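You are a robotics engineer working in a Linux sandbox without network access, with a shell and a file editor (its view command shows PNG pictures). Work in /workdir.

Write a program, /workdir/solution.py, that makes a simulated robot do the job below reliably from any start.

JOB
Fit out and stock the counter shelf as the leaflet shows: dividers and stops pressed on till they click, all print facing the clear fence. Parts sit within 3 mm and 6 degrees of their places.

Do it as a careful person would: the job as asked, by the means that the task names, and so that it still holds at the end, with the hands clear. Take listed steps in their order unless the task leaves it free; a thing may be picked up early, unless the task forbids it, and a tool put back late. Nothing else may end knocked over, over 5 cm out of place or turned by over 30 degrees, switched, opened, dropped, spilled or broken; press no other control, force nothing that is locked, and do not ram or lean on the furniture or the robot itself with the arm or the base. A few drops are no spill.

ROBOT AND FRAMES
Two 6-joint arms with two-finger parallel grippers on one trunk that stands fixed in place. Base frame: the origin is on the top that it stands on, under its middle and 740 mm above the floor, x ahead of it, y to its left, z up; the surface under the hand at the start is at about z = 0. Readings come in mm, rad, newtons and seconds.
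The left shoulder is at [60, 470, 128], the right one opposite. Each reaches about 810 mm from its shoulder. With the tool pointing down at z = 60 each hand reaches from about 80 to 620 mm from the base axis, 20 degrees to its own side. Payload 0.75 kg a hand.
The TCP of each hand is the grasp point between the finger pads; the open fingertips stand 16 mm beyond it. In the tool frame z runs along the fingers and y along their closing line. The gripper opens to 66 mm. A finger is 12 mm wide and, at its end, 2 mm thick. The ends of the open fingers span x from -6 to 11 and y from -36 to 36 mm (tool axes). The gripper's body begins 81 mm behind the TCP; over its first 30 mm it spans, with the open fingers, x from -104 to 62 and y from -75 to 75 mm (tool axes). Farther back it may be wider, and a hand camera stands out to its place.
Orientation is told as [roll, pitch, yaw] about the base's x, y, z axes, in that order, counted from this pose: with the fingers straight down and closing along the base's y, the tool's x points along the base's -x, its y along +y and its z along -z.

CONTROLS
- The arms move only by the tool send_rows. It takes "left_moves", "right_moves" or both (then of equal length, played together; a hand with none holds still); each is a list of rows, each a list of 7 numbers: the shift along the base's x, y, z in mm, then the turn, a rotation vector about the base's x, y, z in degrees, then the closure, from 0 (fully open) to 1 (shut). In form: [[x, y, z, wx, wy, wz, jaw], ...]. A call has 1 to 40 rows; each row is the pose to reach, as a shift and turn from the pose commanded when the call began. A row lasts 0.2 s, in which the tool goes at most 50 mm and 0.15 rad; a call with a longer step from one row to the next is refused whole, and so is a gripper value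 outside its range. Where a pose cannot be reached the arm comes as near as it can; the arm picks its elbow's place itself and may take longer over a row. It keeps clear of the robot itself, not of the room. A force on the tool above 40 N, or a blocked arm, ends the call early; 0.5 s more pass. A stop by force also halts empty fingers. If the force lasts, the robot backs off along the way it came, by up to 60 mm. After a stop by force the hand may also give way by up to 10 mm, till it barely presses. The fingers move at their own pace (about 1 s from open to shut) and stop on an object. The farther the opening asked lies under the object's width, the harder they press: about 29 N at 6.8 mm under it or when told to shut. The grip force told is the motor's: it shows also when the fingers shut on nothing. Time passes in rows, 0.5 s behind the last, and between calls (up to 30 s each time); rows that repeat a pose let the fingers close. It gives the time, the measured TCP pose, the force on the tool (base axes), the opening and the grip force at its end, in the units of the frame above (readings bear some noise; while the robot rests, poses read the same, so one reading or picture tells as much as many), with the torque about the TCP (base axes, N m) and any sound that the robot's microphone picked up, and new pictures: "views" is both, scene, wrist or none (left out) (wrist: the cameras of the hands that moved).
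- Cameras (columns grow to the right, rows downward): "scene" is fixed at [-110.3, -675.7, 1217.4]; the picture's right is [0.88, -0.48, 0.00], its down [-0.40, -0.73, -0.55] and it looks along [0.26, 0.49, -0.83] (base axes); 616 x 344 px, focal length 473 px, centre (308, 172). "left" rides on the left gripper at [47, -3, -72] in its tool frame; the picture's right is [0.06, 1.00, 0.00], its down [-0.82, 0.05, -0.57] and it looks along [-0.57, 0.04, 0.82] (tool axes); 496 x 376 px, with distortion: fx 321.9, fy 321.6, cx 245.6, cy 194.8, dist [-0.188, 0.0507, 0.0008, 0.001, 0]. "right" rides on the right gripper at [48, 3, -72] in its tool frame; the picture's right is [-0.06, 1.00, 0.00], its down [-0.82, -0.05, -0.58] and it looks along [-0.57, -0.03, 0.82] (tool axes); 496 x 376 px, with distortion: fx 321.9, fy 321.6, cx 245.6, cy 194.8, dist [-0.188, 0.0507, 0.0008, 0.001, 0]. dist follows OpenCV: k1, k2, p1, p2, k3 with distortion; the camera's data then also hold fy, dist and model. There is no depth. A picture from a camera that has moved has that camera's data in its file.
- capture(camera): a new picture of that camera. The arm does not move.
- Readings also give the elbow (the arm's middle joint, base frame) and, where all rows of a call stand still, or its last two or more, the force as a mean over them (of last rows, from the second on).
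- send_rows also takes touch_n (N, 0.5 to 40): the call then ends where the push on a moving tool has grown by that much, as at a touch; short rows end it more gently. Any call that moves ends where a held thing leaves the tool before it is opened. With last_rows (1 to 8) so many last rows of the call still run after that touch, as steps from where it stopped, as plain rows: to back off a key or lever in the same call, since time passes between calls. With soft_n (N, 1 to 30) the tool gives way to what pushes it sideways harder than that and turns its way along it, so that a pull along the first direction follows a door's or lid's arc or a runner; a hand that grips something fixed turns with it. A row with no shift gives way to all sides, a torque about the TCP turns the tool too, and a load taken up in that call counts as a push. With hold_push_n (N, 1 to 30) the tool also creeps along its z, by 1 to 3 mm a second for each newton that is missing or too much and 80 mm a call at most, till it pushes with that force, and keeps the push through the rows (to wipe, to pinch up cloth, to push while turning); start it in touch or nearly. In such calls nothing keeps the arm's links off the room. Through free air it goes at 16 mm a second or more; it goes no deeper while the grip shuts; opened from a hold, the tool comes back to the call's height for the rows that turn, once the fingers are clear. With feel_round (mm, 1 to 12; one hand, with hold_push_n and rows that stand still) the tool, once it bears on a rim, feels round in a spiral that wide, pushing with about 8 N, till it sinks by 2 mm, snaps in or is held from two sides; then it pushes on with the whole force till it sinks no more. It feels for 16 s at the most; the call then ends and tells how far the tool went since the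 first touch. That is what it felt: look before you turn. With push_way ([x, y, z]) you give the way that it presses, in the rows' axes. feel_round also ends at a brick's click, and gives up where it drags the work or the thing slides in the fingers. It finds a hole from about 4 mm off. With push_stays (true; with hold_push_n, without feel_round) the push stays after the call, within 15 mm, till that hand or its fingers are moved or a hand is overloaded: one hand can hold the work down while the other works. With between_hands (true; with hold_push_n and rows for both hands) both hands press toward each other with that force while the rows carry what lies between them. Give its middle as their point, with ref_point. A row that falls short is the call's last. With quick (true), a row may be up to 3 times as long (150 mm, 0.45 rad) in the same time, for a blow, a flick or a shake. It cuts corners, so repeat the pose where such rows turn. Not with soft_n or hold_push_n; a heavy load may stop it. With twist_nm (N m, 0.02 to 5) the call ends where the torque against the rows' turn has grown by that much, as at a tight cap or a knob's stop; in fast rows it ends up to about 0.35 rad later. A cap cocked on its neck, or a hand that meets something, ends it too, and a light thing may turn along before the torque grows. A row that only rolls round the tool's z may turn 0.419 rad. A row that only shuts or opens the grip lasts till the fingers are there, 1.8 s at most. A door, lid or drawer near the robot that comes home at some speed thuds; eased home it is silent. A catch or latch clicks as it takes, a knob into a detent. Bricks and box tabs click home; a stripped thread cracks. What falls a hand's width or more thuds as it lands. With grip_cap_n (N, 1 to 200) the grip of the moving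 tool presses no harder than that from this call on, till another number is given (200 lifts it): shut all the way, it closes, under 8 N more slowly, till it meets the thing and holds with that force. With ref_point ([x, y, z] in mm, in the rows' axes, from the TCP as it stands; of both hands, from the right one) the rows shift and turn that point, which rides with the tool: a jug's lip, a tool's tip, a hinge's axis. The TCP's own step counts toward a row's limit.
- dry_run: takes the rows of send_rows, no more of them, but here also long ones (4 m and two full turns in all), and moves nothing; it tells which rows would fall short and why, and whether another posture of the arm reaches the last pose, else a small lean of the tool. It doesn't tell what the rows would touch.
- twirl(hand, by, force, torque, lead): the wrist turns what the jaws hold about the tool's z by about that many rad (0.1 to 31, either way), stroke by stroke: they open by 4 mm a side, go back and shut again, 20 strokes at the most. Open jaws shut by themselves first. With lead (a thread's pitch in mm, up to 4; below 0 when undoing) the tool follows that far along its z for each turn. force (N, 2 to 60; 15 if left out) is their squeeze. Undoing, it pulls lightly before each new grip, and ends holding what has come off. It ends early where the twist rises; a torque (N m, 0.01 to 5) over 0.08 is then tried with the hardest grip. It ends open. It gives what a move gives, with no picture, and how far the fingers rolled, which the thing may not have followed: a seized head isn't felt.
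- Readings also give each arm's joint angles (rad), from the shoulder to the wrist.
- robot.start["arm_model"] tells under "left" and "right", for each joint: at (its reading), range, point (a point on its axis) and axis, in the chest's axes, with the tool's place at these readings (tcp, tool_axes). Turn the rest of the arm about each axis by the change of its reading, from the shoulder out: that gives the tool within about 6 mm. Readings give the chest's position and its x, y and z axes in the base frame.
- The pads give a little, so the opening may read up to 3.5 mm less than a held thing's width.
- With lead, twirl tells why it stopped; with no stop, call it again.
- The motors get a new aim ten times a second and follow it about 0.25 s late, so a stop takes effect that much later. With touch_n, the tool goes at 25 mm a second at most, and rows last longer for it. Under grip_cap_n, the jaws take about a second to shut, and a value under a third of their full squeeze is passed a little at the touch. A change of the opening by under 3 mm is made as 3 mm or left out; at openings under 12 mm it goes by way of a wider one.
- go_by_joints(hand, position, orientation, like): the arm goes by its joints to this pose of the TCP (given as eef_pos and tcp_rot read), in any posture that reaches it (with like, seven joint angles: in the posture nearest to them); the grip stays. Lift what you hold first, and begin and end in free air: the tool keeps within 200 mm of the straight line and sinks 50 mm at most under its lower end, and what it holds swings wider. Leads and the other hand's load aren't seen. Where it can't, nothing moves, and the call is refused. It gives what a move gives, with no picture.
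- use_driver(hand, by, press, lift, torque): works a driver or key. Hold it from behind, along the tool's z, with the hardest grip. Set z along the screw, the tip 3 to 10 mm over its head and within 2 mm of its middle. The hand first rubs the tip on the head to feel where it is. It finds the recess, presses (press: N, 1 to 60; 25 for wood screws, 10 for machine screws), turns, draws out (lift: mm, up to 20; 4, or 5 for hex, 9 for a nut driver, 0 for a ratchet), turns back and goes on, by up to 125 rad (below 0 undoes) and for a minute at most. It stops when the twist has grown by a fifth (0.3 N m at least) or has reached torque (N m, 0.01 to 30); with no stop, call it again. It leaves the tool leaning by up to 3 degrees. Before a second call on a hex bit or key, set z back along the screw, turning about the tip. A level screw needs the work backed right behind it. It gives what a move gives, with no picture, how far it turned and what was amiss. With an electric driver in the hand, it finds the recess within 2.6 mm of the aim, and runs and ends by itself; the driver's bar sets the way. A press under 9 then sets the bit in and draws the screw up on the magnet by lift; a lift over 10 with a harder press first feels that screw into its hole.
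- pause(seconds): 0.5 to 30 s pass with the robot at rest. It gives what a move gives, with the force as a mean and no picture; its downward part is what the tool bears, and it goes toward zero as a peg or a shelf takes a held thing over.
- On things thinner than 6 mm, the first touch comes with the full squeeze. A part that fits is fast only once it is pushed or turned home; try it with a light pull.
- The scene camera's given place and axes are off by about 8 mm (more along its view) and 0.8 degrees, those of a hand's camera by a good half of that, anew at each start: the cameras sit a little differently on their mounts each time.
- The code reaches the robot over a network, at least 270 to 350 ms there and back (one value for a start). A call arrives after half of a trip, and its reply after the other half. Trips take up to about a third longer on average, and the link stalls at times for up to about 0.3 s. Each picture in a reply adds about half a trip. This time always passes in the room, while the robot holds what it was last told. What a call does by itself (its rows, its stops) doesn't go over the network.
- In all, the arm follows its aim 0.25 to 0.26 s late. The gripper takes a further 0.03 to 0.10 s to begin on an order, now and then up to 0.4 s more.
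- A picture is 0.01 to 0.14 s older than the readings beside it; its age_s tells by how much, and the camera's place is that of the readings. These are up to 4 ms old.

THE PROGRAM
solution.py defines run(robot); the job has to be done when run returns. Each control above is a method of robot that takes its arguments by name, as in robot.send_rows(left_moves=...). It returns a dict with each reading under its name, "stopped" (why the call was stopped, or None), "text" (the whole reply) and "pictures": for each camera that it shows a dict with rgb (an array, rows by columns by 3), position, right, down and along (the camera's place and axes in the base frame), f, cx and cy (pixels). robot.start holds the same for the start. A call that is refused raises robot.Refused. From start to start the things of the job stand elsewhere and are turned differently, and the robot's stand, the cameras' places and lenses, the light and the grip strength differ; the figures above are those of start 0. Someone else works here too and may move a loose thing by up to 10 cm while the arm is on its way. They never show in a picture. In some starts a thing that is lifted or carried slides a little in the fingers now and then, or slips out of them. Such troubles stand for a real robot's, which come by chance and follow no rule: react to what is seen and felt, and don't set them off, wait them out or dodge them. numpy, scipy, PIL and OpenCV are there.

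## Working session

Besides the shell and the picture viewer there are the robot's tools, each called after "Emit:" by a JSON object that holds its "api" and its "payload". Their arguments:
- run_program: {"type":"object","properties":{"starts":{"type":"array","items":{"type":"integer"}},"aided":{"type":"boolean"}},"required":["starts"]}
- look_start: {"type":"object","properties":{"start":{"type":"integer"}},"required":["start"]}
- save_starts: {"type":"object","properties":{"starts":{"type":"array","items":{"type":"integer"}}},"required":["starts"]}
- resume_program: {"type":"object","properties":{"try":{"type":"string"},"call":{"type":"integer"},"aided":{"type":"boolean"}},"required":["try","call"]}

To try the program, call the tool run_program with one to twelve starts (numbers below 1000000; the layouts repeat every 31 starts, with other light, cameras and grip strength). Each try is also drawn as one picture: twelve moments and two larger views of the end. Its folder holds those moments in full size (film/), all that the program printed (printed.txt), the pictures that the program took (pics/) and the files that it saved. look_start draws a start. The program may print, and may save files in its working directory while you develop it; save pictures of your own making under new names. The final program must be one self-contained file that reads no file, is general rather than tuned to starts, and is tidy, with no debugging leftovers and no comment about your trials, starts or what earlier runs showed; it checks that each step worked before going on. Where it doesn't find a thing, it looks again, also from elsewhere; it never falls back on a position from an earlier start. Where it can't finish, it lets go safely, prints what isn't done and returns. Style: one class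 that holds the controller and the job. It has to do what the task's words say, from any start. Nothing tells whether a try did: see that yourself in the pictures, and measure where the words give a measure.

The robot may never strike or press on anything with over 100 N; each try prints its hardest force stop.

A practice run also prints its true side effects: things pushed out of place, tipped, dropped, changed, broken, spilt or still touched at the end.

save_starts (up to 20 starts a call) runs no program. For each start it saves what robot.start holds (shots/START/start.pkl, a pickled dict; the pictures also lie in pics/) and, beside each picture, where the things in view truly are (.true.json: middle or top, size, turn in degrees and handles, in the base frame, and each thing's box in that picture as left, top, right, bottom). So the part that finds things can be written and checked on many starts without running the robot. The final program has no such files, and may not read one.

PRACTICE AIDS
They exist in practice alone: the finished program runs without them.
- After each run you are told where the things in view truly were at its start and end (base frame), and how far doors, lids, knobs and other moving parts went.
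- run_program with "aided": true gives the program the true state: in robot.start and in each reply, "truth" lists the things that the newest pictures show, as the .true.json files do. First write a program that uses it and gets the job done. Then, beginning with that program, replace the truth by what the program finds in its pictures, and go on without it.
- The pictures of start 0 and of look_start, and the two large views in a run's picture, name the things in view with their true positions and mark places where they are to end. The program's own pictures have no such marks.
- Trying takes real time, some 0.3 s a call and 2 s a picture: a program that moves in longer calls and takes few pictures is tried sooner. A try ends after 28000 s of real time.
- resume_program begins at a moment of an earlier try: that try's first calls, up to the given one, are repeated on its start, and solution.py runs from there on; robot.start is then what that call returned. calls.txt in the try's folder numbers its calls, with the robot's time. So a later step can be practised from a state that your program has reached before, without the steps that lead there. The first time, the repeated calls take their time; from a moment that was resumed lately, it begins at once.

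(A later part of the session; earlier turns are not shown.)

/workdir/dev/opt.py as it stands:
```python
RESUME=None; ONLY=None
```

```bash
cd /workdir && ls && wc -l src/*.py && cat mk.sh build.py dig.sh
```

```text
base.py
build.py
bundle.py
data.py
dev
dig.sh
dry_d.pkl
ed.py
mk.sh
mont.py
o0.txt
o1.txt
off.py
p1.pkl
p2.pkl
pf.pkl
pf2.pkl
pics
runs
shelf_fit.py
shelfposes.pkl
shots
solution.py
src
src_027
start0
t1.py
t10.py
t11.py
t12.py
t13.py
t14.py
t15.py
t16.py
t17.py
t18.py
t19.py
t2.py
t20.py
t21.py
t22.py
t3.py
t4.py
t5.py
t6.py
t7.py
t8.py
t9.py
u1.py
u2.py
u3.py
u4.py
u5.py
v
view.py
vis.py
vis0.py
w1.py
w2.py
w3.py
w4.py
w5.py
  239 src/a_geom.py
  134 src/b_shapes.py
  185 src/c_vision.py
  192 src/c_wsearch.py
  159 src/d_paths.py
  197 src/d_plan.py
  354 src/e_control.py
  412 src/f_job.py
 1872 total
#!/bin/bash
# mk.sh [RESUME tuple] [ONLY tuple]
cd /workdir; echo "RESUME=${1:-None}; ONLY=${2:-None}" > dev/opt.py; python3 build.py dev/log.py dev/opt.py dev/main.py $3
"""build.py [dev file ...]: src/*.py (+ dev files) -> solution.py"""
import sys,glob
def source(): return ''.join(open(f).read() for f in sorted(glob.glob('/workdir/src/*.py')))
if __name__=='__main__':
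    s=source()+''.join('\n\n'+open(f).read() for f in sys.argv[1:])
    compile(s,'solution.py','exec'); open('/workdir/solution.py','w').write(s); print(len(s.splitlines()),'lines')
#!/bin/bash
# dig.sh RUN : digest
for d in /workdir/runs/$1*; do echo "## $(basename $d): $(grep -E '^plan' $d/say.txt | sed -E 's/plan\(([a-z]{2})[a-z]*\) -> way\(([0-9]+)\.[0-9] (.).*(meet|spot).*/\1:\3\2\4/; s/plan\(([a-z]{2})[a-z]*\) -> way\(([0-9]+)\.[0-9] (.).*/\1:\3\2/; s/meet/H/; s/spot/S/' | tr '\n' ' ')"
grep -E "TROUBLE|FAILED|END|Error|-> False|send .* False|sits_right" $d/say.txt | sed 's/^ *//; s/  */ /g' | cut -c1-150 | uniq | head -${2:-25}; done
```

```bash
cd /workdir && cat src/a_geom.py src/b_shapes.py src/d_paths.py
```

```text
"""Fits out and stocks the counter shelf as its leaflet shows.

Lengths are in mm, angles in rad unless they are named degrees; a pose is a 4 x 4 matrix.
"""
import itertools
from types import SimpleNamespace as Record

import cv2
import numpy as np
from scipy.optimize import least_squares
from scipy.spatial.transform import Rotation

HANDS = ('left', 'right')
SIDE = {'left': 1.0, 'right': -1.0}


# ---------------------------------------------------------------- poses

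def turn(vector):
    return cv2.Rodrigues(np.asarray(vector, float))[0]


def turn_vector(R):
    return Rotation.from_matrix(R[:3, :3]).as_rotvec()


def pose(R=None, p=(0, 0, 0)):
    T = np.eye(4)
    T[:3, 3] = p
    if R is not None:
        T[:3, :3] = R[:3, :3]
    return T


def shift(x=0.0, y=0.0, z=0.0):
    return pose(None, (x, y, z))


def about(axis, degrees):
    return pose(turn(np.eye(3)['xyz'.index(axis)] * np.radians(degrees)))


def on_table(x, y, degrees):
    return shift(x, y) @ about('z', degrees)


def inverse(T):
    return pose(T[:3, :3].T, -T[:3, :3].T @ T[:3, 3])


def rigid(T):
    return pose(turn(turn_vector(T)), T[:3, 3])


def apply(T, points):
    return np.asarray(points, float) @ T[:3, :3].T + T[:3, 3]


def from_twist(d):
    return pose(turn(d[3:]), d[:3])


def difference(A, B):
    """Shift and turn, in the base's axes, that lead from pose B to pose A."""
    return np.r_[A[:3, 3] - B[:3, 3], turn_vector(A[:3, :3] @ B[:3, :3].T)]


def moved(T, d):
    return pose(turn(d[3:]) @ T[:3, :3], T[:3, 3] + d[:3])


def heading(T):
    return np.degrees(np.arctan2(T[1, 0], T[0, 0]))


def levelled(T):
    return on_table(*T[:2, 3], heading(T))


def norm(v):
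    return float(np.linalg.norm(v))


def unit(v):
    return v / norm(v)


def require(condition, trouble):
    if not condition:
        raise RuntimeError(trouble)


# ---------------------------------------------------------------- arms

JOINTS = [0, 1, 3, 4, 5, 6]
DOWN = about('y', 180)
DEAD_BAND = np.array([.004, .0105, .0045, .0015, .001, .0045])
STIFFNESS = np.array([90, 320, 280, 45, 98, 40.0])
TRIM = np.array([.015, .008, .012, .03, .03, .03])
POSE_WEIGHTS = np.array([1, 1, 1, 200, 200, 200.0])
FULL_OPENING = 66.0
TIP = np.array([3.7, 0.0, 15.4])
WIDEST_SWING = 1.333
TIGHT_FOLD = 2.4


def make_arm(model, chest):
    axes = np.array(model['axis'])[JOINTS]
    tool = Rotation.from_matrix(np.array(model['tool_axes']).T).as_matrix()
    limits = np.array(model['range'])[JOINTS] + [.08, -.08]
    limits[0], limits[2, 0], limits[4, 0] = (-1.1, WIDEST_SWING), .55, .15
    return Record(zero=np.array(model['at'])[JOINTS], limits=limits,
                  points=np.array(model['point'])[JOINTS] + chest,
                  axes=axes / np.linalg.norm(axes, axis=1)[:, None],
                  tool=pose(tool, np.array(model['tcp']) + chest))


def forward(arm, q):
    """The tool's pose, its Jacobian and a point on each joint's axis."""
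    R, p, axes, points = np.eye(3), np.zeros(3), [], []
    for axis, point, angle in zip(arm.axes, arm.points, q - arm.zero):
        axes.append(R @ axis)
        points.append(R @ point + p)
        R = R @ turn(axis * angle)
        p = points[-1] - R @ point
    T = pose(R, p) @ arm.tool
    axes, points = np.array(axes), np.array(points)
    return T, np.vstack([np.cross(axes, T[:3, 3] - points).T, axes.T]), points


def jacobian_at(arm, q, point):
    """The Jacobian of a point that is given in the tool's frame."""
    T, J, _ = forward(arm, q)
    return np.vstack([J[:3] + np.cross(J[3:].T, T[:3, :3] @ point).T, J[3:]])


def solve_joints(arm, T, q):
    """Joint angles near q that bring the tool to T, or None."""
    before = np.inf
    for _ in range(40):
        now, J, _ = forward(arm, q)
        error = np.r_[T[:3, 3] - now[:3, 3], cv2.Rodrigues(T[:3, :3] @ now[:3, :3].T)[0][:, 0]] * POSE_WEIGHTS
        if norm(error) < .05:
            return q
        if abs(before - norm(error)) < .01 * norm(error):
            return None
        before, J = norm(error), J * POSE_WEIGHTS[:, None]
        step = np.linalg.solve(J.T @ J + 25 * np.eye(6), J.T @ error)
        q = np.clip(q + step * min(1, .5 / np.abs(step).max()), *arm.limits.T)
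    return None


def natural_joints(arm, T):
    """The elbow-up posture with an untwisted forearm that brings the tool to T, or None."""
    wrist = T[:3, 3] - 200 * T[:3, 2] - arm.points[1]
    if not 170 < norm(wrist) < 606 or norm(wrist[:2]) < 140:
        return None
    bend = np.arccos(norm(wrist) / 606)
    q = np.array([np.arctan2(wrist[1], wrist[0]) * arm.axes[0, 2],
                  np.arccos(wrist[2] / norm(wrist)) - bend - .2, 2 * bend + .2, 0, 0, 0])
    q[4] = np.pi - q[1] - q[2]
    roll = forward(arm, q)[0][:3, :3].T @ T[:3, :3]
    q[5] = np.arctan2(roll[1, 0] - roll[0, 1], roll[0, 0] + roll[1, 1]) * (arm.axes[5] @ arm.tool[:3, 2])
    q = solve_joints(arm, T, np.clip(q, *arm.limits.T))
    return q if q is not None and abs(q[3]) < 1.45 else None


# ---------------------------------------------------------------- solids
# A solid is a box, held as the matrix that maps the cube from -1 to 1 onto it.

def solid(T, low, high):
    low, high = np.array(low, float), np.array(high, float)
    return T @ shift(*(low + high) / 2) @ np.diag([*(high - low) / 2, 1])


def box_parts(solids):
    """Middles, axes and half sizes."""
    solids = np.reshape(solids, (-1, 4, 4))
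    half = np.linalg.norm(solids[:, :3, :3], axis=1)
    return solids[:, :3, 3], solids[:, :3, :3] / half[:, None], half


def clearance(these, those, enough=60.0):
    """The least gap between two sets of solids, by separating axes; negative where they overlap."""
    (p, A, a), (q, B, b) = box_parts(these), box_parts(those)
    way = np.abs(np.einsum('ijk,jkl->ijl', p[:, None] - q, B)) - b
    i, j = np.nonzero(way.max(2) - np.linalg.norm(a, axis=1)[:, None] < enough)
    if len(i) == 0:
        return enough
    A, a, b = A[i].transpose(0, 2, 1), a[i, :, None], b[j, None, :]
    R, t = A @ B[j], A @ (q[j] - p[i])[..., None]
    S, one, two = np.abs(R), [1, 2, 0], [2, 0, 1]
    own = np.abs(t) - a - (S * b).sum(2, keepdims=True)
    other = np.abs((t * R).sum(1, keepdims=True)) - (S * a).sum(1, keepdims=True) - b
    crossed = (np.abs(t[:, two] * R[:, one] - t[:, one] * R[:, two]) - a[:, one] * S[:, two] - a[:, two] * S[:, one]
               - b[..., one] * S[..., two] - b[..., two] * S[..., one] - .01) / np.sqrt(np.maximum(1 - R * R, 1e-6))
    return min(enough, np.max([gaps.max((1, 2)) for gaps in (own, other, crossed)], 0).min())


def lowest(solids):
    solids = np.reshape(solids, (-1, 4, 4))
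    return (solids[:, 2, 3] - np.abs(solids[:, 2, :3]).sum(1)).min()


def hidden(eye, points, solids, grow=0.0):
    """Which points the solids hide from the eye."""
    out = np.zeros(len(points), bool)
    for middle, axes, half in zip(*box_parts(solids)):
        origin = (eye - middle) @ axes
        way = (points - eye) @ axes
        way[np.abs(way) < 1e-9] = 1e-9
        a, b = (-half - grow - origin) / way, (half + grow - origin) / way
        enter, leave = np.minimum(a, b).max(1), np.maximum(a, b).min(1)
        out |= (enter < leave) & (enter < 1) & (leave > 0)
    return out


def finger_section(z, opening):
    """Span in x, and inner and outer y, of a finger at the tool's z."""
    back = min(TIP[2] - z, 68)
    return -2 - .42 * back, 9.2 + .28 * back, opening / 2 + .05 * back, opening / 2 + 2 + .42 * back


GRIPPER_BODY = np.array([solid(np.eye(4), low, high) for low, high in (
    ((-30, -75, -99), (20, 75, -74)), ((-42, -60, -102), (28, 60, -92)), ((18, -13, -94), (63, 13, -66)),
    ((-118, -28, -138), (14, 28, -96)), ((-43, -43, -228), (43, 43, -135)))])


def finger_solids(opening):
    solids, levels = [], (TIP[2], 11, 5, -2, -12, -24, -38, -74)
    for z1, z0 in zip(levels, levels[1:]):
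        x0, x1, _, outer = finger_section(z0, opening)
        inner = finger_section(z1, opening)[2]
        solids += [solid(np.eye(4), (x0, inner, z0), (x1, outer, z1)), solid(np.eye(4), (x0, -outer, z0), (x1, -inner, z1))]
    return np.array(solids)


def gripper_solids(opening):
    return np.concatenate([GRIPPER_BODY, finger_solids(opening)])


# ---------------------------------------------------------------- shapes
# A shape holds its boxes and samples of its edges. Each sample is a row: point, tangent, the
# normals of its two faces, the way to its brighter side (zero if unknown) and a weight.

UP = np.array([0, 0, 1.0])
NOWHERE = np.zeros(3)


def edge(a, b, normals, spacing, bright=NOWHERE, weight=1.0):
    a, b = np.array(a, float), np.array(b, float)
    count = max(1, round(norm(b - a) / spacing))
    return [np.r_[a + (b - a) * (k + .5) / count, (b - a) / norm(b - a), normals[0], normals[1], bright, weight]
            for k in range(count)]


def rectangle(x, y, a, b, z):
    return [(x - a, y - b, z), (x + a, y - b, z), (x + a, y + b, z), (x - a, y + b, z)]


def loft(rings, spacing, weights=1.0, lit=None):
    """Edges of the convex solid through rings of corners; lit is its 'cap' or 'band' if that is bright."""
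    rings = np.array(rings, float)
    count, corners = rings.shape[:2]
    weights = np.broadcast_to(weights, count)

    def normal(*face):
        v = np.cross(face, np.roll(face, -1, 0)).sum(0)
        return v / norm(v) * np.sign(v @ (np.mean(face, 0) - rings.mean((0, 1))))

    faces = [[normal(*rings[0])] * corners]
    faces += [[normal(a[k - 1], a[k], b[k], b[k - 1]) for k in range(corners)] for a, b in zip(rings, rings[1:])]
    faces += [[normal(*rings[-1])] * corners]
    rows = []
    for r, k in itertools.product(range(count), range(corners)):
        below, above, bright = faces[r][k], faces[r + 1][k], NOWHERE
        if lit == 'cap' and r == count - 1:
            bright = -below * (1, 1, 0)
        if lit == 'band' and max(below[2], above[2]) > .7:
            bright = -below if r == 0 else -above
        rows += edge(rings[r, k - 1], rings[r, k], (below, above), spacing, bright, weights[r])
        if r < count - 1:
            beside = faces[r + 1][(k + 1) % corners]
            if above @ beside < .5 and norm(rings[r + 1, k] - rings[r, k]) > 2.7:
                rows += edge(rings[r, k], rings[r + 1, k], (above, beside), spacing, NOWHERE, weights[r])
    return rows


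def block(x, y, a, b, z0, z1, spacing, weights=1.0):
    rows = loft([rectangle(x, y, a, b, z0), rectangle(x, y, a, b, z1)], spacing, weights)
    return rows, [((x - a, y - b, z0), (x + a, y + b, z1))]


def slot(y, a, b, z0, z1, inner_a, inner_b, spacing):
    rows, boxes = block(0, y, a, b, z0, z1, spacing, (.5, 1))
    rim = np.array(rectangle(0, y, inner_a, inner_b, z1))
    for k in range(4):
        rows += edge(rim[k - 1], rim[k], (UP, UP), spacing, np.cross(rim[k] - rim[k - 1], UP))
    return rows, boxes


def peg(x, y, a, b, spacing):
    rings = [rectangle(x, y, a, b, DECK), rectangle(x, y, a, b, PEG_TOP - 2.4),
             rectangle(x, y, a - .9, b - .9, PEG_TOP)]
    return loft(rings, spacing, (.4, .6, 1), 'cap'), [((x - a, y - b, DECK), (x + a, y + b, PEG_TOP - 2.4))]


def blade(a, z0, z1, radius, spacing, lit=None):
    """An upright plate, 3 mm thick, with rounded upper corners."""
    arc = [(a - radius * (1 - np.cos(t)), z1 - radius * (1 - np.sin(t))) for t in np.linspace(0, np.pi / 2, 5)]
    outline = [(-a, z0), (a, z0)] + arc + [(-x, z) for x, z in arc[::-1]]
    rows = loft([[(x, y, z) for x, z in outline] for y in (-1.5, 1.5)], spacing, 1.0, lit)
    return rows, [((-a, -1.5, z0), (a, 1.5, z1 - radius)), ((-a + .6 * radius, -1.5, z0), (a - .6 * radius, 1.5, z1))]


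def shape_from(rows, solids):
    corners = np.vstack([apply(box, [(-1, -1, -1), (1, 1, 1)]) for box in solids] or [rows[:, :3]])
    return Record(rows=rows, points=rows[:, :3], tangents=rows[:, 3:6], normals=(rows[:, 6:9], rows[:, 9:12]),
                  bright=rows[:, 12:15], weights=rows[:, 15], solids=np.array(solids),
                  low=corners.min(0), high=corners.max(0), middle=(corners.min(0) + corners.max(0)) / 2)


def make_shape(*pieces):
    return shape_from(np.array([row for piece in pieces for row in piece[0]]),
                      [solid(np.eye(4), *box) for piece in pieces for box in piece[1]])


def joined(shape, part, T):
    """The shape with a part added at this pose."""
    vectors = part.rows[:, 3:15].reshape(-1, 4, 3) @ T[:3, :3].T
    rows = np.c_[apply(T, part.points), vectors.reshape(-1, 12), part.weights / 2]
    return shape_from(np.vstack([shape.rows, rows]), [*shape.solids, *T @ part.solids])


def finger_edges(opening):
    rows, back = [], (-UP, -UP)
    for side in (1, -1):
        far, near = np.array([[-1.9, side * (opening / 2 + .55), TIP[2]], [8.26, side * (opening / 2 + 1.5), TIP[2]]])
        outer, inner = np.array([5, side * 10.95, -25]), np.array([-12.55, side * 3.45, -35])
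        rows += edge(near + .08 * outer, near + outer, back, 1.5, (1, 0, 0))
        rows += edge(far + .06 * inner, far + inner, back, 1.5, (0, -side, 0))
        rows += edge(far + (1.5, 0, 0), far + (9.5, 0, 0), back, 1.3, (0, -side, 0))
    return make_shape((rows, []))


# The shelf's frame: x along it, y from the fence back to the header, z up from the table.
DECK, PEG_TOP = 18.0, 26.0
RAILS, RAIL_Y = (-133.5, -24.5, 44.5, 133.5), .3
STUDS, STUD_Y = (-79.0, 10.0, 89.0), 1.0
FENCE_Y, HEADER_Y, PACK_Y = -64.2, 66.7, -32.6
# The holder's frame: x along it, y from its fence to its header, z up from the table.
HOLDER_FLOOR, HOLDER_SLOTS = 8.0, 24.0
PACK_SIZES = {'green': (90, 45, 68), 'blue': (50, 45, 90), 'red': (70, 45, 75)}

SHAPES = {
    'shelf': make_shape(block(0, 0, 148.2, 78.2, 3, DECK, 5, (.3, 1)),
                        slot(FENCE_Y, 140, 6.4, DECK, 28, 136, 2.7, 5),
                        slot(HEADER_Y, 94.8, 6.4, DECK, 38, 90.9, 2.5, 5),
                        *[peg(x, RAIL_Y, 2.75, 45, 4) for x in RAILS],
                        *[peg(x, STUD_Y, 11.8, 4.3, 3) for x in STUDS]),
    'holder': make_shape(block(0, 0, 144.8, 37.3, 0, HOLDER_FLOOR, 5, (.4, 1)),
                         block(0, -HOLDER_SLOTS, 140.5, 7, HOLDER_FLOOR, 24.4, 5),
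                         block(0, HOLDER_SLOTS, 95.5, 7, HOLDER_FLOOR, 24.4, 5)),
    'stop': make_shape(block(0, 0, 16, 8.2, 0, 11, 2), blade(16, 11, 42, 8, 2)),
    'divider': make_shape(block(0, 0, 48.9, 7, 0, 10.8, 3, .7), blade(54, 10.8, 55, 12.2, 3, 'band')),
    'fence': make_shape(block(0, 0, 135, 2, 0, 34, 4)),
    'header': make_shape(block(0, 0, 90, 2, 0, 135, 4)),
    **{kind: make_shape(block(0, 0, a / 2, b / 2, 0, c, 3, (.5, 1))) for kind, (a, b, c) in PACK_SIZES.items()},
}


def solids_of(kind, T):
    return list(T @ SHAPES[kind].solids)


# ---------------------------------------------------------------- paths

TRUNK = [solid(np.eye(4), (-250, -36, 0), (24, 36, 800)),
         *[solid(about('z', degrees), (-r, -.42 * r, 0), (r, .42 * r, top))
           for r, top in ((51, 48), (38, 115)) for degrees in (0, 45, 90, 135)]]
UNSEEN_TABLE = [solid(np.eye(4), (-100, -900, 0), (900, 900, 150)), solid(np.eye(4), (480, -900, 0), (900, 900, 265))]
SIGHT = 20.0
FLOOR = 88.0


def tool_pose(position, yaw, pitch=0.0):
    return shift(*position) @ about('z', yaw) @ about('y', pitch) @ DOWN


def looking_pose(hand, target, distance, azimuth, elevation):
    """The tool's pose that shows the target in the free part of the hand's picture."""
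    T = tool_pose(target, azimuth, elevation + SIGHT - 90)
    return T @ shift(*(-hand.camera[:3, 3] - distance * about('y', -SIGHT)[:3, 2]))


def spaced(arm, waypoints, pace):
    """Joint angles along the waypoints, about pace mm apart."""
    dense = [waypoints[0]]
    for a, b in zip(waypoints, waypoints[1:]):
        dense += list(np.linspace(a, b, 2 + int(np.abs(b - a).max() / .1))[1:])
    poses = [forward(arm, q)[0] for q in dense]
    steps = [difference(b, a) for a, b in zip(poses, poses[1:])]
    lengths = np.cumsum([0] + [max(norm(d[:3]), 330 * norm(d[3:]), 1e-6) for d in steps])
    marks = np.linspace(0, lengths[-1], 2 + int(lengths[-1] / pace))[1:]
    return np.array([np.interp(marks, lengths, joint) for joint in np.array(dense).T]).T


def rows_to(arm, start, aims, jaw):
    """The rows that lead from one set of joint angles to each of the others."""
    steps = [difference(forward(arm, aim)[0], forward(arm, start)[0]) for aim in aims]
    return [[*map(float, np.r_[step[:3], np.degrees(step[3:])]), jaw] for step in steps]


def straight_line(arm, q, goal):
    """Joint angles that lead the tool straight to the goal, or None."""
    start = forward(arm, q)[0]
    way, line = difference(goal, start), []
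    for part in np.linspace(0, 1, 2 + int(max(norm(way[:3]), 200 * norm(way[3:])) / 15))[1:]:
        q = solve_joints(arm, moved(start, way * part), q)
        if q is None:
            return None
        line.append(q)
    return line


def hand_solids(hand):
    """The gripper and what it holds, in the tool's frame."""
    held = solids_of(hand.held.kind, hand.held.pose) if hand.held else []
    return np.array([*gripper_solids(hand.opening), *held])


def link_solid(a, b, radius):
    way = (b - a) / norm(b - a)
    side = np.cross(way, (0, 0, 1) if abs(way[2]) < .9 else (1, 0, 0))
    side /= norm(side)
    return solid(pose(np.c_[way, side, np.cross(way, side)], a), (-radius,) * 3, (norm(b - a) + radius, radius, radius))


def arm_solids(arm, q, opening):
    T, _, points = forward(arm, q)
    corners = [points[1] * (1, 1, 0), *points[1:5]]
    return [*T @ gripper_solids(opening), *[link_solid(a, b, 42) for a, b in zip(corners, corners[1:])]]


def arm_room(arm, carried, q, solids):
    """The tool's pose, and how far the forearm and what it carries are from the solids and from the table."""
    T, _, joints = forward(arm, q)
    moving = np.array([*T @ carried, link_solid(joints[2], joints[4], 36)])
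    return Record(pose=T, gap=clearance(moving, solids), height=lowest(moving))


def raised(arm, q, height, pull):
    """The posture with the wrist that much higher and nearer its shoulder, or None."""
    T, _, joints = forward(arm, q)
    out = (joints[4] - joints[1]) * (1, 1, 0)
    return solve_joints(arm, shift(*(UP * height - pull * out / norm(out))) @ T, q)


def find_route(arm, carried, start, goal, solids, floor, margin=30.0):
    """Waypoints in joint angles from start to goal that keep the margin and the floor, as far as the two ends allow."""
    solids = np.array(solids)
    ends = [arm_room(arm, carried, q, solids) for q in (start, goal)]

    def free(a, b):
        for q in spaced(arm, [a, b], 20):
            room, gap, height = arm_room(arm, carried, q, solids), margin, floor
            for end in ends:
                way = difference(room.pose, end.pose)
                gap = min(gap, min(end.gap, .75 * end.gap) - 1.5 + .1 * norm(way[:3]))
                height = min(height, end.height - 3 + 2 * max(0, norm(way[:2]) + 100 * norm(way[3:]) - 15))
            if room.gap < gap or room.height < height:
                return False
        return True

    def exits(q):
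        lifted = [raised(arm, q, height, pull) for height, pull in
                  ((50, 0), (100, 0), (60, 40), (150, 0), (130, 70), (200, 130), (120, 170), (0, 110), (260, 220))]
        backed = solve_joints(arm, forward(arm, q)[0] @ shift(z=-90), q)
        return [q] + [end for end in (*lifted[:2], backed, *lifted[2:]) if end is not None and free(q, end)]

    if free(start, goal):
        return [goal]
    pairs = sorted(itertools.product(enumerate(exits(start)), enumerate(exits(goal))), key=lambda p: p[0][0] + p[1][0])
    for (_, a), (_, b) in pairs:
        if free(a, b):
            return [a, b, goal]
    for (_, a), (_, b) in pairs[::3]:
        folded = [np.r_[q[0], -.45, 1.6, 0, 1.9, q[5]] for q in (a, b)]
        if free(a, folded[0]) and free(*folded) and free(folded[1], b):
            return [a, *folded, b, goal]
    return None


# ---------------------------------------------------------------- calibration

def corrected_arm(hand, errors):
    """The arm up to the true fingers, given the errors of its six joints and of its camera's mount."""
    mount = hand.camera @ from_twist(errors[6:]) @ inverse(hand.camera)
    return Record(**{**vars(hand.model), 'zero': hand.model.zero - errors[:6],
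                     'tool': hand.model.tool @ mount})


ERROR_SPREAD = np.array([.03, .015, .015, .05, .05, .05, 4, 4, 6, .006, .006, .006])
SIGHTING_SPREAD = np.array([.6, .6, .6, .002, .002, .002])


def make_sighting(view, fit):
    """The shelf as the camera sees it, and the weights for a misfit, taken in the shelf's frame."""
    camera = inverse(fit.pose) @ view.pose
    R = camera[:3, :3]
    carry = np.block([[R, np.cross(camera[:3, 3], R.T).T], [np.zeros((3, 3)), R]]) * SIGHTING_SPREAD
    covariance = np.linalg.inv(fit.information) + carry @ carry.T
    return Record(hand=view.hand, q=view.q, shelf=inverse(camera), weights=np.linalg.inv(np.linalg.cholesky(covariance)))


def fit_errors(hands, sightings, shelf):
    """The errors of each arm and the shelf's pose that explain the sightings, and each one's misfit."""
    def misfits(x):
        arms = {hand.name: corrected_arm(hand, errors * ERROR_SPREAD) for hand, errors in zip(hands, x[3:].reshape(-1, 12))}
        T = on_table(*x[:3])
        return np.array([s.weights @ twist_in(T, forward(arms[s.hand.name], s.q)[0] @ s.hand.camera @ s.shelf, T)
                         for s in sightings])

    def residuals(x):
        rows = misfits(x)
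        squares = (rows ** 2).sum(1, keepdims=True) / 30 + 1e-9
        return np.r_[(rows * np.sqrt(np.log1p(squares) / squares)).ravel(), x[3:]]

    x = np.concatenate([[*shelf[:2, 3], heading(shelf)], *[hand.errors / ERROR_SPREAD for hand in hands]])
    x = least_squares(lambda x: np.r_[misfits(x).ravel(), x[3:]], x, loss='soft_l1', f_scale=3, max_nfev=15).x
    x = least_squares(residuals, x, max_nfev=15).x
    return x[3:].reshape(-1, 12) * ERROR_SPREAD, on_table(*x[:3]), np.linalg.norm(misfits(x), axis=1)
```

```bash
cd /workdir && cat src/c_vision.py src/c_wsearch.py
```

```text
# ---------------------------------------------------------------- pictures

def make_view(picture):
    axes = np.array([picture['right'], picture['down'], picture['along']]).T
    rgb = np.ascontiguousarray(picture['rgb'])
    return Record(rgb=rgb, pose=pose(Rotation.from_matrix(axes).as_matrix(), picture['position']),
                  focal=np.array([picture['f'], picture.get('fy', picture['f'])]),
                  centre=np.array([picture['cx'], picture['cy']]),
                  lens=np.array(picture.get('dist', np.zeros(5)), float),
                  covered=np.zeros(rgb.shape[:2], bool), others=[], slopes=None, tints=None)


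def project(view, points):
    """Pixels of points in the base frame, and their depths."""
    P = (points - view.pose[:3, 3]) @ view.pose[:3, :3]
    depth = np.maximum(P[..., 2], 1.0)
    x, y = P[..., 0] / depth, P[..., 1] / depth
    r = np.minimum(x * x + y * y, 1.8)
    k1, k2, p1, p2, k3 = view.lens
    gain = 1 + r * (k1 + r * (k2 + r * k3))
    bent = np.stack([x * gain + 2 * p1 * x * y + p2 * (r + 2 * x * x),
                     y * gain + p1 * (r + 2 * y * y) + 2 * p2 * x * y], -1)
    return bent * view.focal + view.centre, P[..., 2]


def in_sight(view, points):
    """Which points fall on a part of the picture that the hand's own fingers leave free."""
    pixels, depth = project(view, points)
    height, width = view.covered.shape
    u, v = np.clip(pixels[..., 0], 0, width - 1).astype(int), np.clip(pixels[..., 1], 0, height - 1).astype(int)
    return (depth > 20) & (u > 2) & (u < width - 4) & (v > 2) & (v < height - 4) & ~view.covered[v, u]


def sample(image, pixels):
    grid = pixels.astype(np.float32).reshape(-1, pixels.shape[-2], 2)
    return cv2.remap(image, grid, None, cv2.INTER_LINEAR).reshape(pixels.shape[:-1] + image.shape[2:])


def finger_cover(view, tool, opening):
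    """The pixels that the hand's own fingers fill."""
    wedge = np.zeros(view.covered.shape, np.uint8)
    for side in (1, -1):
        def corners(z, side=side):
            x0, x1, inner, outer = finger_section(z, opening)
            return [(x0, side * (inner + .045 * (TIP[2] - z)), z), (x1 - 1, side * (outer - 1), z),
                    (x1, side * inner, z), (x0, side * outer, z)]
        for z in np.arange(TIP[2], -50, -8):
            pixels, depth = project(view, apply(tool, corners(z) + corners(z - 8)))
            if (depth > 8).all():
                cv2.fillConvexPoly(wedge, cv2.convexHull(np.round(pixels).astype(np.int32)), 1)
    dark = (cv2.blur(view.rgb, (3, 3)).max(2) < 55).astype(np.uint8)
    dark = cv2.morphologyEx(dark, cv2.MORPH_OPEN, np.ones((15, 15), np.uint8))
    dark[:int(view.centre[1])] = 0
    wedge |= dark & cv2.dilate(wedge, np.ones((61, 61), np.uint8))
    return cv2.dilate(wedge, cv2.getStructuringElement(cv2.MORPH_ELLIPSE, (9, 9))) > 0


def slopes(view):
    """Colour gradients along the columns and rows, relative to the brightness round about."""
    if view.slopes is None:
        image = cv2.GaussianBlur(view.rgb.astype(np.float32), (0, 0), .5)
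        level = 32 * (cv2.GaussianBlur(image.mean(2), (0, 0), 8)[..., None] + 25)
        view.slopes = cv2.Scharr(image, -1, 1, 0) / level, cv2.Scharr(image, -1, 0, 1) / level
    return view.slopes


def visible_samples(view, shape, T, blockers):
    eye, points = apply(inverse(T), view.pose[:3, 3]), apply(T, shape.points)
    way = eye - shape.points
    way /= np.linalg.norm(way, axis=1)[:, None]
    facing = np.maximum(*[(way * n).sum(1) for n in shape.normals]) > .01
    index = np.flatnonzero(facing & (np.abs((way * shape.tangents).sum(1)) < .985) & in_sight(view, points))
    index = index[~hidden(eye, shape.points[index], shape.solids, -.3)]
    return index[~hidden(view.pose[:3, 3], points[index], [*blockers, *view.others], 1.0)]


def find_edges(view, shape, T, index, reach):
    """For each edge sample: its normal in the picture, and the places and strengths of edges along that."""
    points = apply(T, shape.points[index])
    pixels = project(view, points)[0]
    along = project(view, points + .3 * shape.tangents[index] @ T[:3, :3].T)[0] - pixels
    along /= np.linalg.norm(along, axis=1)[:, None] + 1e-9
    across = np.c_[-along[:, 1], along[:, 0]]
    bright = ((project(view, points + .01 * shape.bright[index] @ T[:3, :3].T)[0] - pixels) * across).sum(1)
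    offsets = np.arange(-reach - 1, reach + 1.01, .5)
    line = pixels[:, None] + offsets[None, :, None] * across[:, None]
    du, dv = [sum(sample(slope, line + s * along[:, None]) for s in (-1.5, 0, 1.5)) / 3 for slope in slopes(view)]
    rise = du * across[:, 0, None, None] + dv * across[:, 1, None, None]
    skew = du * along[:, 0, None, None] + dv * along[:, 1, None, None]
    size = np.sqrt((rise ** 2).mean(2))
    middle = size[:, 1:-1]
    strength = np.maximum(middle - 1.5 * np.sqrt((skew ** 2).mean(2))[:, 1:-1], 0)
    strength *= (middle > size[:, :-2]) & (middle >= size[:, 2:])
    strength *= np.where(rise.sum(2)[:, 1:-1] * bright[:, None] < -1e-9, .03, 1)
    strength *= sample(view.covered.astype(np.float32), line)[:, 1:-1] < .5
    best, rows = np.argsort(-strength, axis=1)[:, :4], np.arange(len(index))[:, None]
    before, peak, after = size[rows, best], size[rows, best + 1], size[rows, best + 2]
    fine = np.clip(.5 * (before - after) / np.minimum(before - 2 * peak + after, -1e-9), -.5, .5)
    strength = strength[rows, best]
    strength = strength ** 2 / (strength ** 2 + .012 ** 2) * (strength / (strength[:, :1] + 1e-9)) ** .4
    return across, (pixels * across).sum(1)[:, None] + offsets[best + 1] + .5 * fine, strength


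def edge_terms(view, shape, T, edges, frame, width):
    """Normal equations for a move of the shape, in the given frame, onto the edges; and the weight found and sought."""
    index, across, places, strength = edges
    points, axes, weights = apply(T, shape.points[index]), frame[:3, :3], shape.weights[index]
    here = (project(view, points + np.vstack([NOWHERE, .05 * axes.T])[:, None])[0] * across).sum(2)
    slope = (here[1:] - here[0]).T / .05
    J = np.c_[slope, np.cross((points - frame[:3, 3]) @ axes, slope)]
    gaps = places - here[0][:, None]
    likely = strength * np.exp(-.5 * (gaps / width) ** 2)
    mass = likely.sum(1)
    weighted = J.T * (.3 * weights * mass / (mass + .15) / width ** 2)
    found = weights @ (strength * np.exp(-.5 * (gaps / .8) ** 2)).max(1)
    return weighted @ J, weighted @ ((likely * gaps).sum(1) / (mass + 1e-9)), found, weights.sum()


def edges_of(view, shape, T, reach, blockers):
    index = visible_samples(view, shape, T, blockers)
    return (index, *find_edges(view, shape, T, index, reach)) if len(index) > 3 else None


def widths(reach):
    return np.geomspace(.6 * reach, max(.25 * reach, .5), 4)


def twist_in(frame, T, guess):
    """The move, in the given frame, that leads from the guess to T."""
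    change = inverse(frame) @ T @ inverse(guess) @ frame
    return np.r_[change[:3, 3], cv2.Rodrigues(change[:3, :3])[0][:, 0]]


def twisted(frame, twist, T):
    return frame @ from_twist(twist) @ inverse(frame) @ T


def fit_shape(views, shape, guess, frame, spread, reaches=(8, 4, 2), blockers=(), start=None):
    """Lays the shape's edges on those in the views.

    spread tells how far the pose may lie from the guess, as shifts and turns in the given frame.
    The result holds the pose, the share of the visible edges that were found and their count.
    """
    T, prior = guess if start is None else start, np.diag(1 / np.array(spread, float) ** 2)
    result = Record(pose=T, score=0.0, count=0, information=prior)
    for reach in reaches:
        seen = [(view, edges) for view in views if (edges := edges_of(view, shape, T, reach, blockers))]
        if not seen:
            return result
        for width in widths(reach):
            H, g, found, sought = map(sum, zip(*[edge_terms(view, shape, T, edges, frame, width) for view, edges in seen]))
            T = twisted(frame, np.linalg.solve(H + prior, g - prior @ twist_in(frame, T, guess)), T)
        result = Record(pose=rigid(T), score=found / sought, count=sum(len(edges[0]) for _, edges in seen),
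                        information=H + prior)
    return result


def fit_together(own, witness, bodies, frame, spread):
    """Refines the bodies (shape, pose, guess, spread, blockers) and the witness's pose, which has this spread."""
    movers = [*bodies, witness]
    prior = np.diag(1 / np.r_[np.ravel([body.spread for body in bodies]), spread] ** 2)
    blocks = np.eye(len(prior)).reshape(len(movers), 6, -1)
    for reach in (3, 2):
        seen = [(view, body, block - (view is witness) * blocks[-1], edges)
                for body, block in zip(bodies, blocks) for view in (own, witness)
                if (edges := edges_of(view, body.shape, body.pose, reach, body.blockers))]
        for width in widths(reach):
            H, g = prior.copy(), -prior @ np.ravel([twist_in(frame, mover.pose, mover.guess) for mover in movers])
            for view, body, block, edges in seen:
                terms = edge_terms(view, body.shape, body.pose, edges, frame, width)
                H, g = H + block.T @ terms[0] @ block, g + block.T @ terms[1]
            for mover, twist in zip(movers, np.linalg.solve(H, g).reshape(-1, 6)):
                mover.pose = rigid(twisted(frame, twist, mover.pose))


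def best_fit(views, shape, guess, frame, spread, tries, reaches=(8, 4, 2), blockers=()):
    """The best of several fits that begin at poses scattered round the guess."""
    draws = np.random.default_rng(0).normal(size=(tries, 6)) * spread * .7
    draws[0] = 0
    fits = [fit_shape(views, shape, guess, frame, spread, reaches, blockers, twisted(frame, d, guess)) for d in draws]
    most = max(fit.count for fit in fits) + 1
    return max(fits, key=lambda fit: fit.score * min(1, 1.25 * fit.count / most)
               - norm(twist_in(frame, fit.pose, guess) / spread) ** 2 / (most + 40))


# ---------------------------------------------------------------- colours and plans
# A tint is (red over green, blue over green, lightness), each as a logarithm and relative to the table.

COLOURS = {
    'shelf': ((-.25, .065, -2.2), (.0, .25, .15)),
    'holder': ((.09, -.42, -.9), (.3, -.07, .2)),
    'stop': ((.32, -2.5, -1.4), (1.0, -.2, .3)),
    'green': ((-1.5, -1.3, -1.1), (-.25, -.2, .3)),
    'blue': ((-.9, .28, -1.5), (-.05, 1.2, .3)),
    'red': ((.42, -.06, -1.6), (2.2, .45, .3)),
    'band': ((-.15, -3.0, -1.4), (.15, -.7, .2)),
    'table': ((-.03, -.035, -.5), (.03, .02, .25)),
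    'paper': ((-.02, .0, .06), (.08, .09, .9)),
}
WORK_AREA = (-70, -720), (720, 620)


def log_tints(rgb):
    red, green, blue = np.moveaxis(np.log(rgb.astype(np.float32) + 8), -1, 0)
    return np.stack([red - green, blue - green, (red + green + blue) / 3], -1)


def table_tint(views):
    """The commonest tint of the table's top in these views."""
    cells = plan_cells((100, -500), (500, 500), 0, 15).reshape(-1, 3)
    tints = np.vstack([log_tints(sample(cv2.blur(view.rgb, (5, 5)), project(view, cells)[0]))[in_sight(view, cells)]
                       for view in views])
    tint = np.median(tints, 0)
    for width in (2, 1, 1):
        tint = np.median(tints[(np.abs(tints - tint) < width * np.array([.025, .025, .3])).all(1)], 0)
    return tint


def tints(view):
    if view.tints is None:
        view.tints = log_tints(cv2.GaussianBlur(view.rgb.astype(np.float32), (0, 0), .9)) - view.hand.table
    return view.tints


def coloured(view, colour):
    low, high = COLOURS[colour]
    return ((tints(view) > low) & (tints(view) < high)).all(2).astype(np.float32)


def bright_lines(view):
    """How far each pixel stands out as part of a thin, pale line."""
    light = cv2.GaussianBlur(log_tints(view.rgb)[..., 2], (0, 0), .7)
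    ridge = cv2.morphologyEx(light, cv2.MORPH_TOPHAT, cv2.getStructuringElement(cv2.MORPH_ELLIPSE, (9, 9)))
    pale = (np.abs(tints(view)[..., :2] - (0, .03)) < .06).all(2) & (tints(view)[..., 2] > -.1)
    return cv2.dilate(np.clip(ridge / .12, 0, 1) * pale, np.ones((2, 2))).astype(np.float32)


def plan_cells(low, high, z, size):
    x, y = np.meshgrid(np.arange(low[0], high[0], size), np.arange(low[1], high[1], size))
    return np.stack([x, y, np.full_like(x, z)], -1).astype(float)


def plan_of(views, images, cells):
    """The mean of the images over a level grid of cells, and by how much the views see each cell."""
    total, seen = np.zeros((2, *cells.shape[:2]), np.float32)
    for view, image in zip(views, images):
        distance = np.linalg.norm(cells - view.pose[:3, 3], axis=2)
        weight = in_sight(view, cells) * np.minimum(1, (450 / distance) ** 4)
        total += weight * sample(image, project(view, cells)[0])
        seen += weight
    return total / (seen + 1e-6), seen


def best_places(plan, cells, template, angles, count):
    """The poses, with their scores, at which a template of rectangles (x0, y0, x1, y1, weight) fits best."""
    size = cells[0, 1, 0] - cells[0, 0, 0]
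    reach = int(1.42 * np.abs(np.array(template)[:, :4]).max() / size) + 1
    x, y = np.meshgrid(*[np.arange(-reach, reach + 1) * size] * 2)
    scores, apart = [], np.maximum(1.9 * np.array(template[0][2:4]), 14)
    for angle in np.radians(angles):
        u, v = x * np.cos(angle) + y * np.sin(angle), y * np.cos(angle) - x * np.sin(angle)
        kernel = np.zeros_like(u)
        for x0, y0, x1, y1, weight in template:
            inside = (np.clip(np.minimum(u - x0, x1 - u) / size + .5, 0, 1)
                      * np.clip(np.minimum(v - y0, y1 - v) / size + .5, 0, 1))
            kernel += weight * inside / inside.sum()
        scores.append(cv2.filter2D(plan, -1, kernel, borderType=cv2.BORDER_CONSTANT))
    best, which, places = np.max(scores, 0), np.argmax(scores, 0), []
    for _ in range(count):
        k = np.unravel_index(best.argmax(), best.shape)
        places.append((float(best[k]), on_table(*cells[k][:2], angles[which[k]])))
        best[(np.abs(apply(inverse(places[-1][1]), cells)[..., :2]) < apart).all(2)] = -1
    return places


def outlined(a, b, rim):
    """A template for a rectangle with half sides a and b that stands out from a rim round it."""
    share = a * b / ((a + rim) * (b + rim) - a * b)
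    return [(-a, -b, a, b, 1 + share), (-a - rim, -b - rim, a + rim, b + rim, -1 - share)]


def lying(kind):
    """The pose of a stop or divider that lies on its side, centred over the origin."""
    top, foot = SHAPES[kind].high[2], SHAPES[kind].high[1]
    tilt = np.arctan((foot - 1.5) / (top - 11))
    T = about('x', 90 + np.degrees(tilt)) @ shift(z=-top / 2)
    return shift(z=-apply(T, [(0, -1.5, top)])[0, 2]) @ T


def search_plan(colour, height, cell, template, step, least, poses):
    return Record(colour=colour, height=height, cell=cell, template=template, angles=np.arange(0, 180, step),
                  least=least, poses=poses)


EITHER_WAY = [np.eye(4), about('z', 180)]
SEARCHES = {
    'shelf': search_plan('shelf', DECK, 6, outlined(148, 78, 25), 5, .3, EITHER_WAY),
    'holder': search_plan('holder', 12, 4, outlined(145, 37, 15), 3, .25, EITHER_WAY),
    'divider': search_plan(None, 55, 2, [(-46, -1.5, 46, 1.5, 1.5), (-62, -7, 62, 7, -1.5)], 2, .2, [np.eye(4)]),
    'stop': search_plan('stop', 8, 3, outlined(17, 20, 8), 15, .3,
                        [about('z', degrees) @ lying('stop') for degrees in range(0, 360, 30)]),
    **{kind: search_plan(kind, c, 3, outlined(a / 2, b / 2, 10), 6, .25,
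                         [about('z', degrees) for degrees in (0, 90, 45, -45)])
       for kind, (a, b, c) in PACK_SIZES.items()},
}
RESTING = (8, 8, 1.5, .01, .01, .15)


def likely_places(kind, views, area, count):
    """Poses on the table where the views' colours suggest a thing of this kind."""
    spec = SEARCHES[kind]
    cells = plan_cells(*area, spec.height, spec.cell)
    plan, seen = plan_of(views, [coloured(v, spec.colour) if spec.colour else bright_lines(v) for v in views], cells)
    places = best_places(plan * (seen > .03), cells, spec.template, spec.angles, count)
    return [(score, place) for score, place in places if score > spec.least]


def view_worth(view, shape, T, blockers):
    """How much of the shape the view shows, and from how near."""
    return len(visible_samples(view, shape, T, blockers)) / norm(view.pose[:3, 3] - T[:3, 3])


def best_views(views, shape, T, blockers, count):
    worth = [view_worth(view, shape, T, blockers) for view in views]
    return [views[k] for k in np.argsort(worth)[::-1][:count] if worth[k] > .3 * max(worth)]


def search(kind, shape, views, area, count, blockers):
    """Fits of the things of this kind in the area, the best first."""
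    fits = []
    for likeness, place in likely_places(kind, views, area, count):
        poses = [place @ T for T in SEARCHES[kind].poses]
        near = best_views(views, shape, poses[0], blockers, 4)
        fit = max((fit_shape(near, shape, T, place, RESTING, (7, 4, 2), blockers) for T in poses),
                  key=lambda fit: fit.score)
        fit.likeness = likeness
        if all(norm(fit.pose[:3, 3] - other.pose[:3, 3]) > 15 for other in fits):
            fits.append(fit)
    return sorted(fits, key=lambda fit: -fit.score * fit.likeness)


def face_points(view, kind, T, side, blockers):
    """The points that the view shows of a thing's front (side -1) or back (side 1), where print may lie."""
    a, b, top = SHAPES[kind].high
    low, high = (top - 42, top - 14) if kind == 'header' else (12, top - 12)
    points = apply(T, np.random.default_rng(0).uniform((11 - a, 0, low), (a - 11, 0, high), (60, 3)) + (0, side * b, 0))
    way = view.pose[:3, 3] - points.mean(0)
    facing = side * T[:3, 1] @ way > .2 * norm(way) and norm(way) < 650
    return points[facing & in_sight(view, points) & ~hidden(view.pose[:3, 3], points, blockers + view.others, 2.0)]


def print_evidence(views, kind, T, blockers):
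    """Above zero if the print lies on the front at this pose, below if on the back; near zero if unseen."""
    evidence = 0.0
    for side in (-1, 1):
        found = [tint for view in views if len(points := face_points(view, kind, T, side, blockers))
                 for tint in sample(tints(view), project(view, points)[0])]
        if len(found) > 15:
            printed = (np.abs(np.array(found)[:, :2] - (0, .02)).max(1) > .12).mean()
            evidence += -side * (printed - .5) * min(len(found), 120) / 60
    return evidence


def find_leaflets(views):
    """Solids for the leaflets, which lean back from the edge where the table's colour ends."""
    cells = plan_cells((330, -700), (720, 900), 0, 5)
    paper, table = [plan_of(views, [coloured(v, colour) for v in views], cells)[0] for colour in ('paper', 'table')]
    template = [(-210, 5, 210, 70, 1.3), (-210, -35, 210, -5, -.7), (-240, 0, -212, 30, -.1), (212, 0, 240, 30, -.1)]
    places = best_places(paper * (1 - table) - .5 * table, cells, template, np.arange(-120, -59, 2), 2)
    return [solid(place @ about('x', -28), (-218, -3, 0), (218, 90, 303)) for score, place in places if score > .45]


def bare_table(views, cells):
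    """How surely each cell shows the bare table."""
    return plan_of(views, [coloured(view, 'table') for view in views], cells)[0]
```

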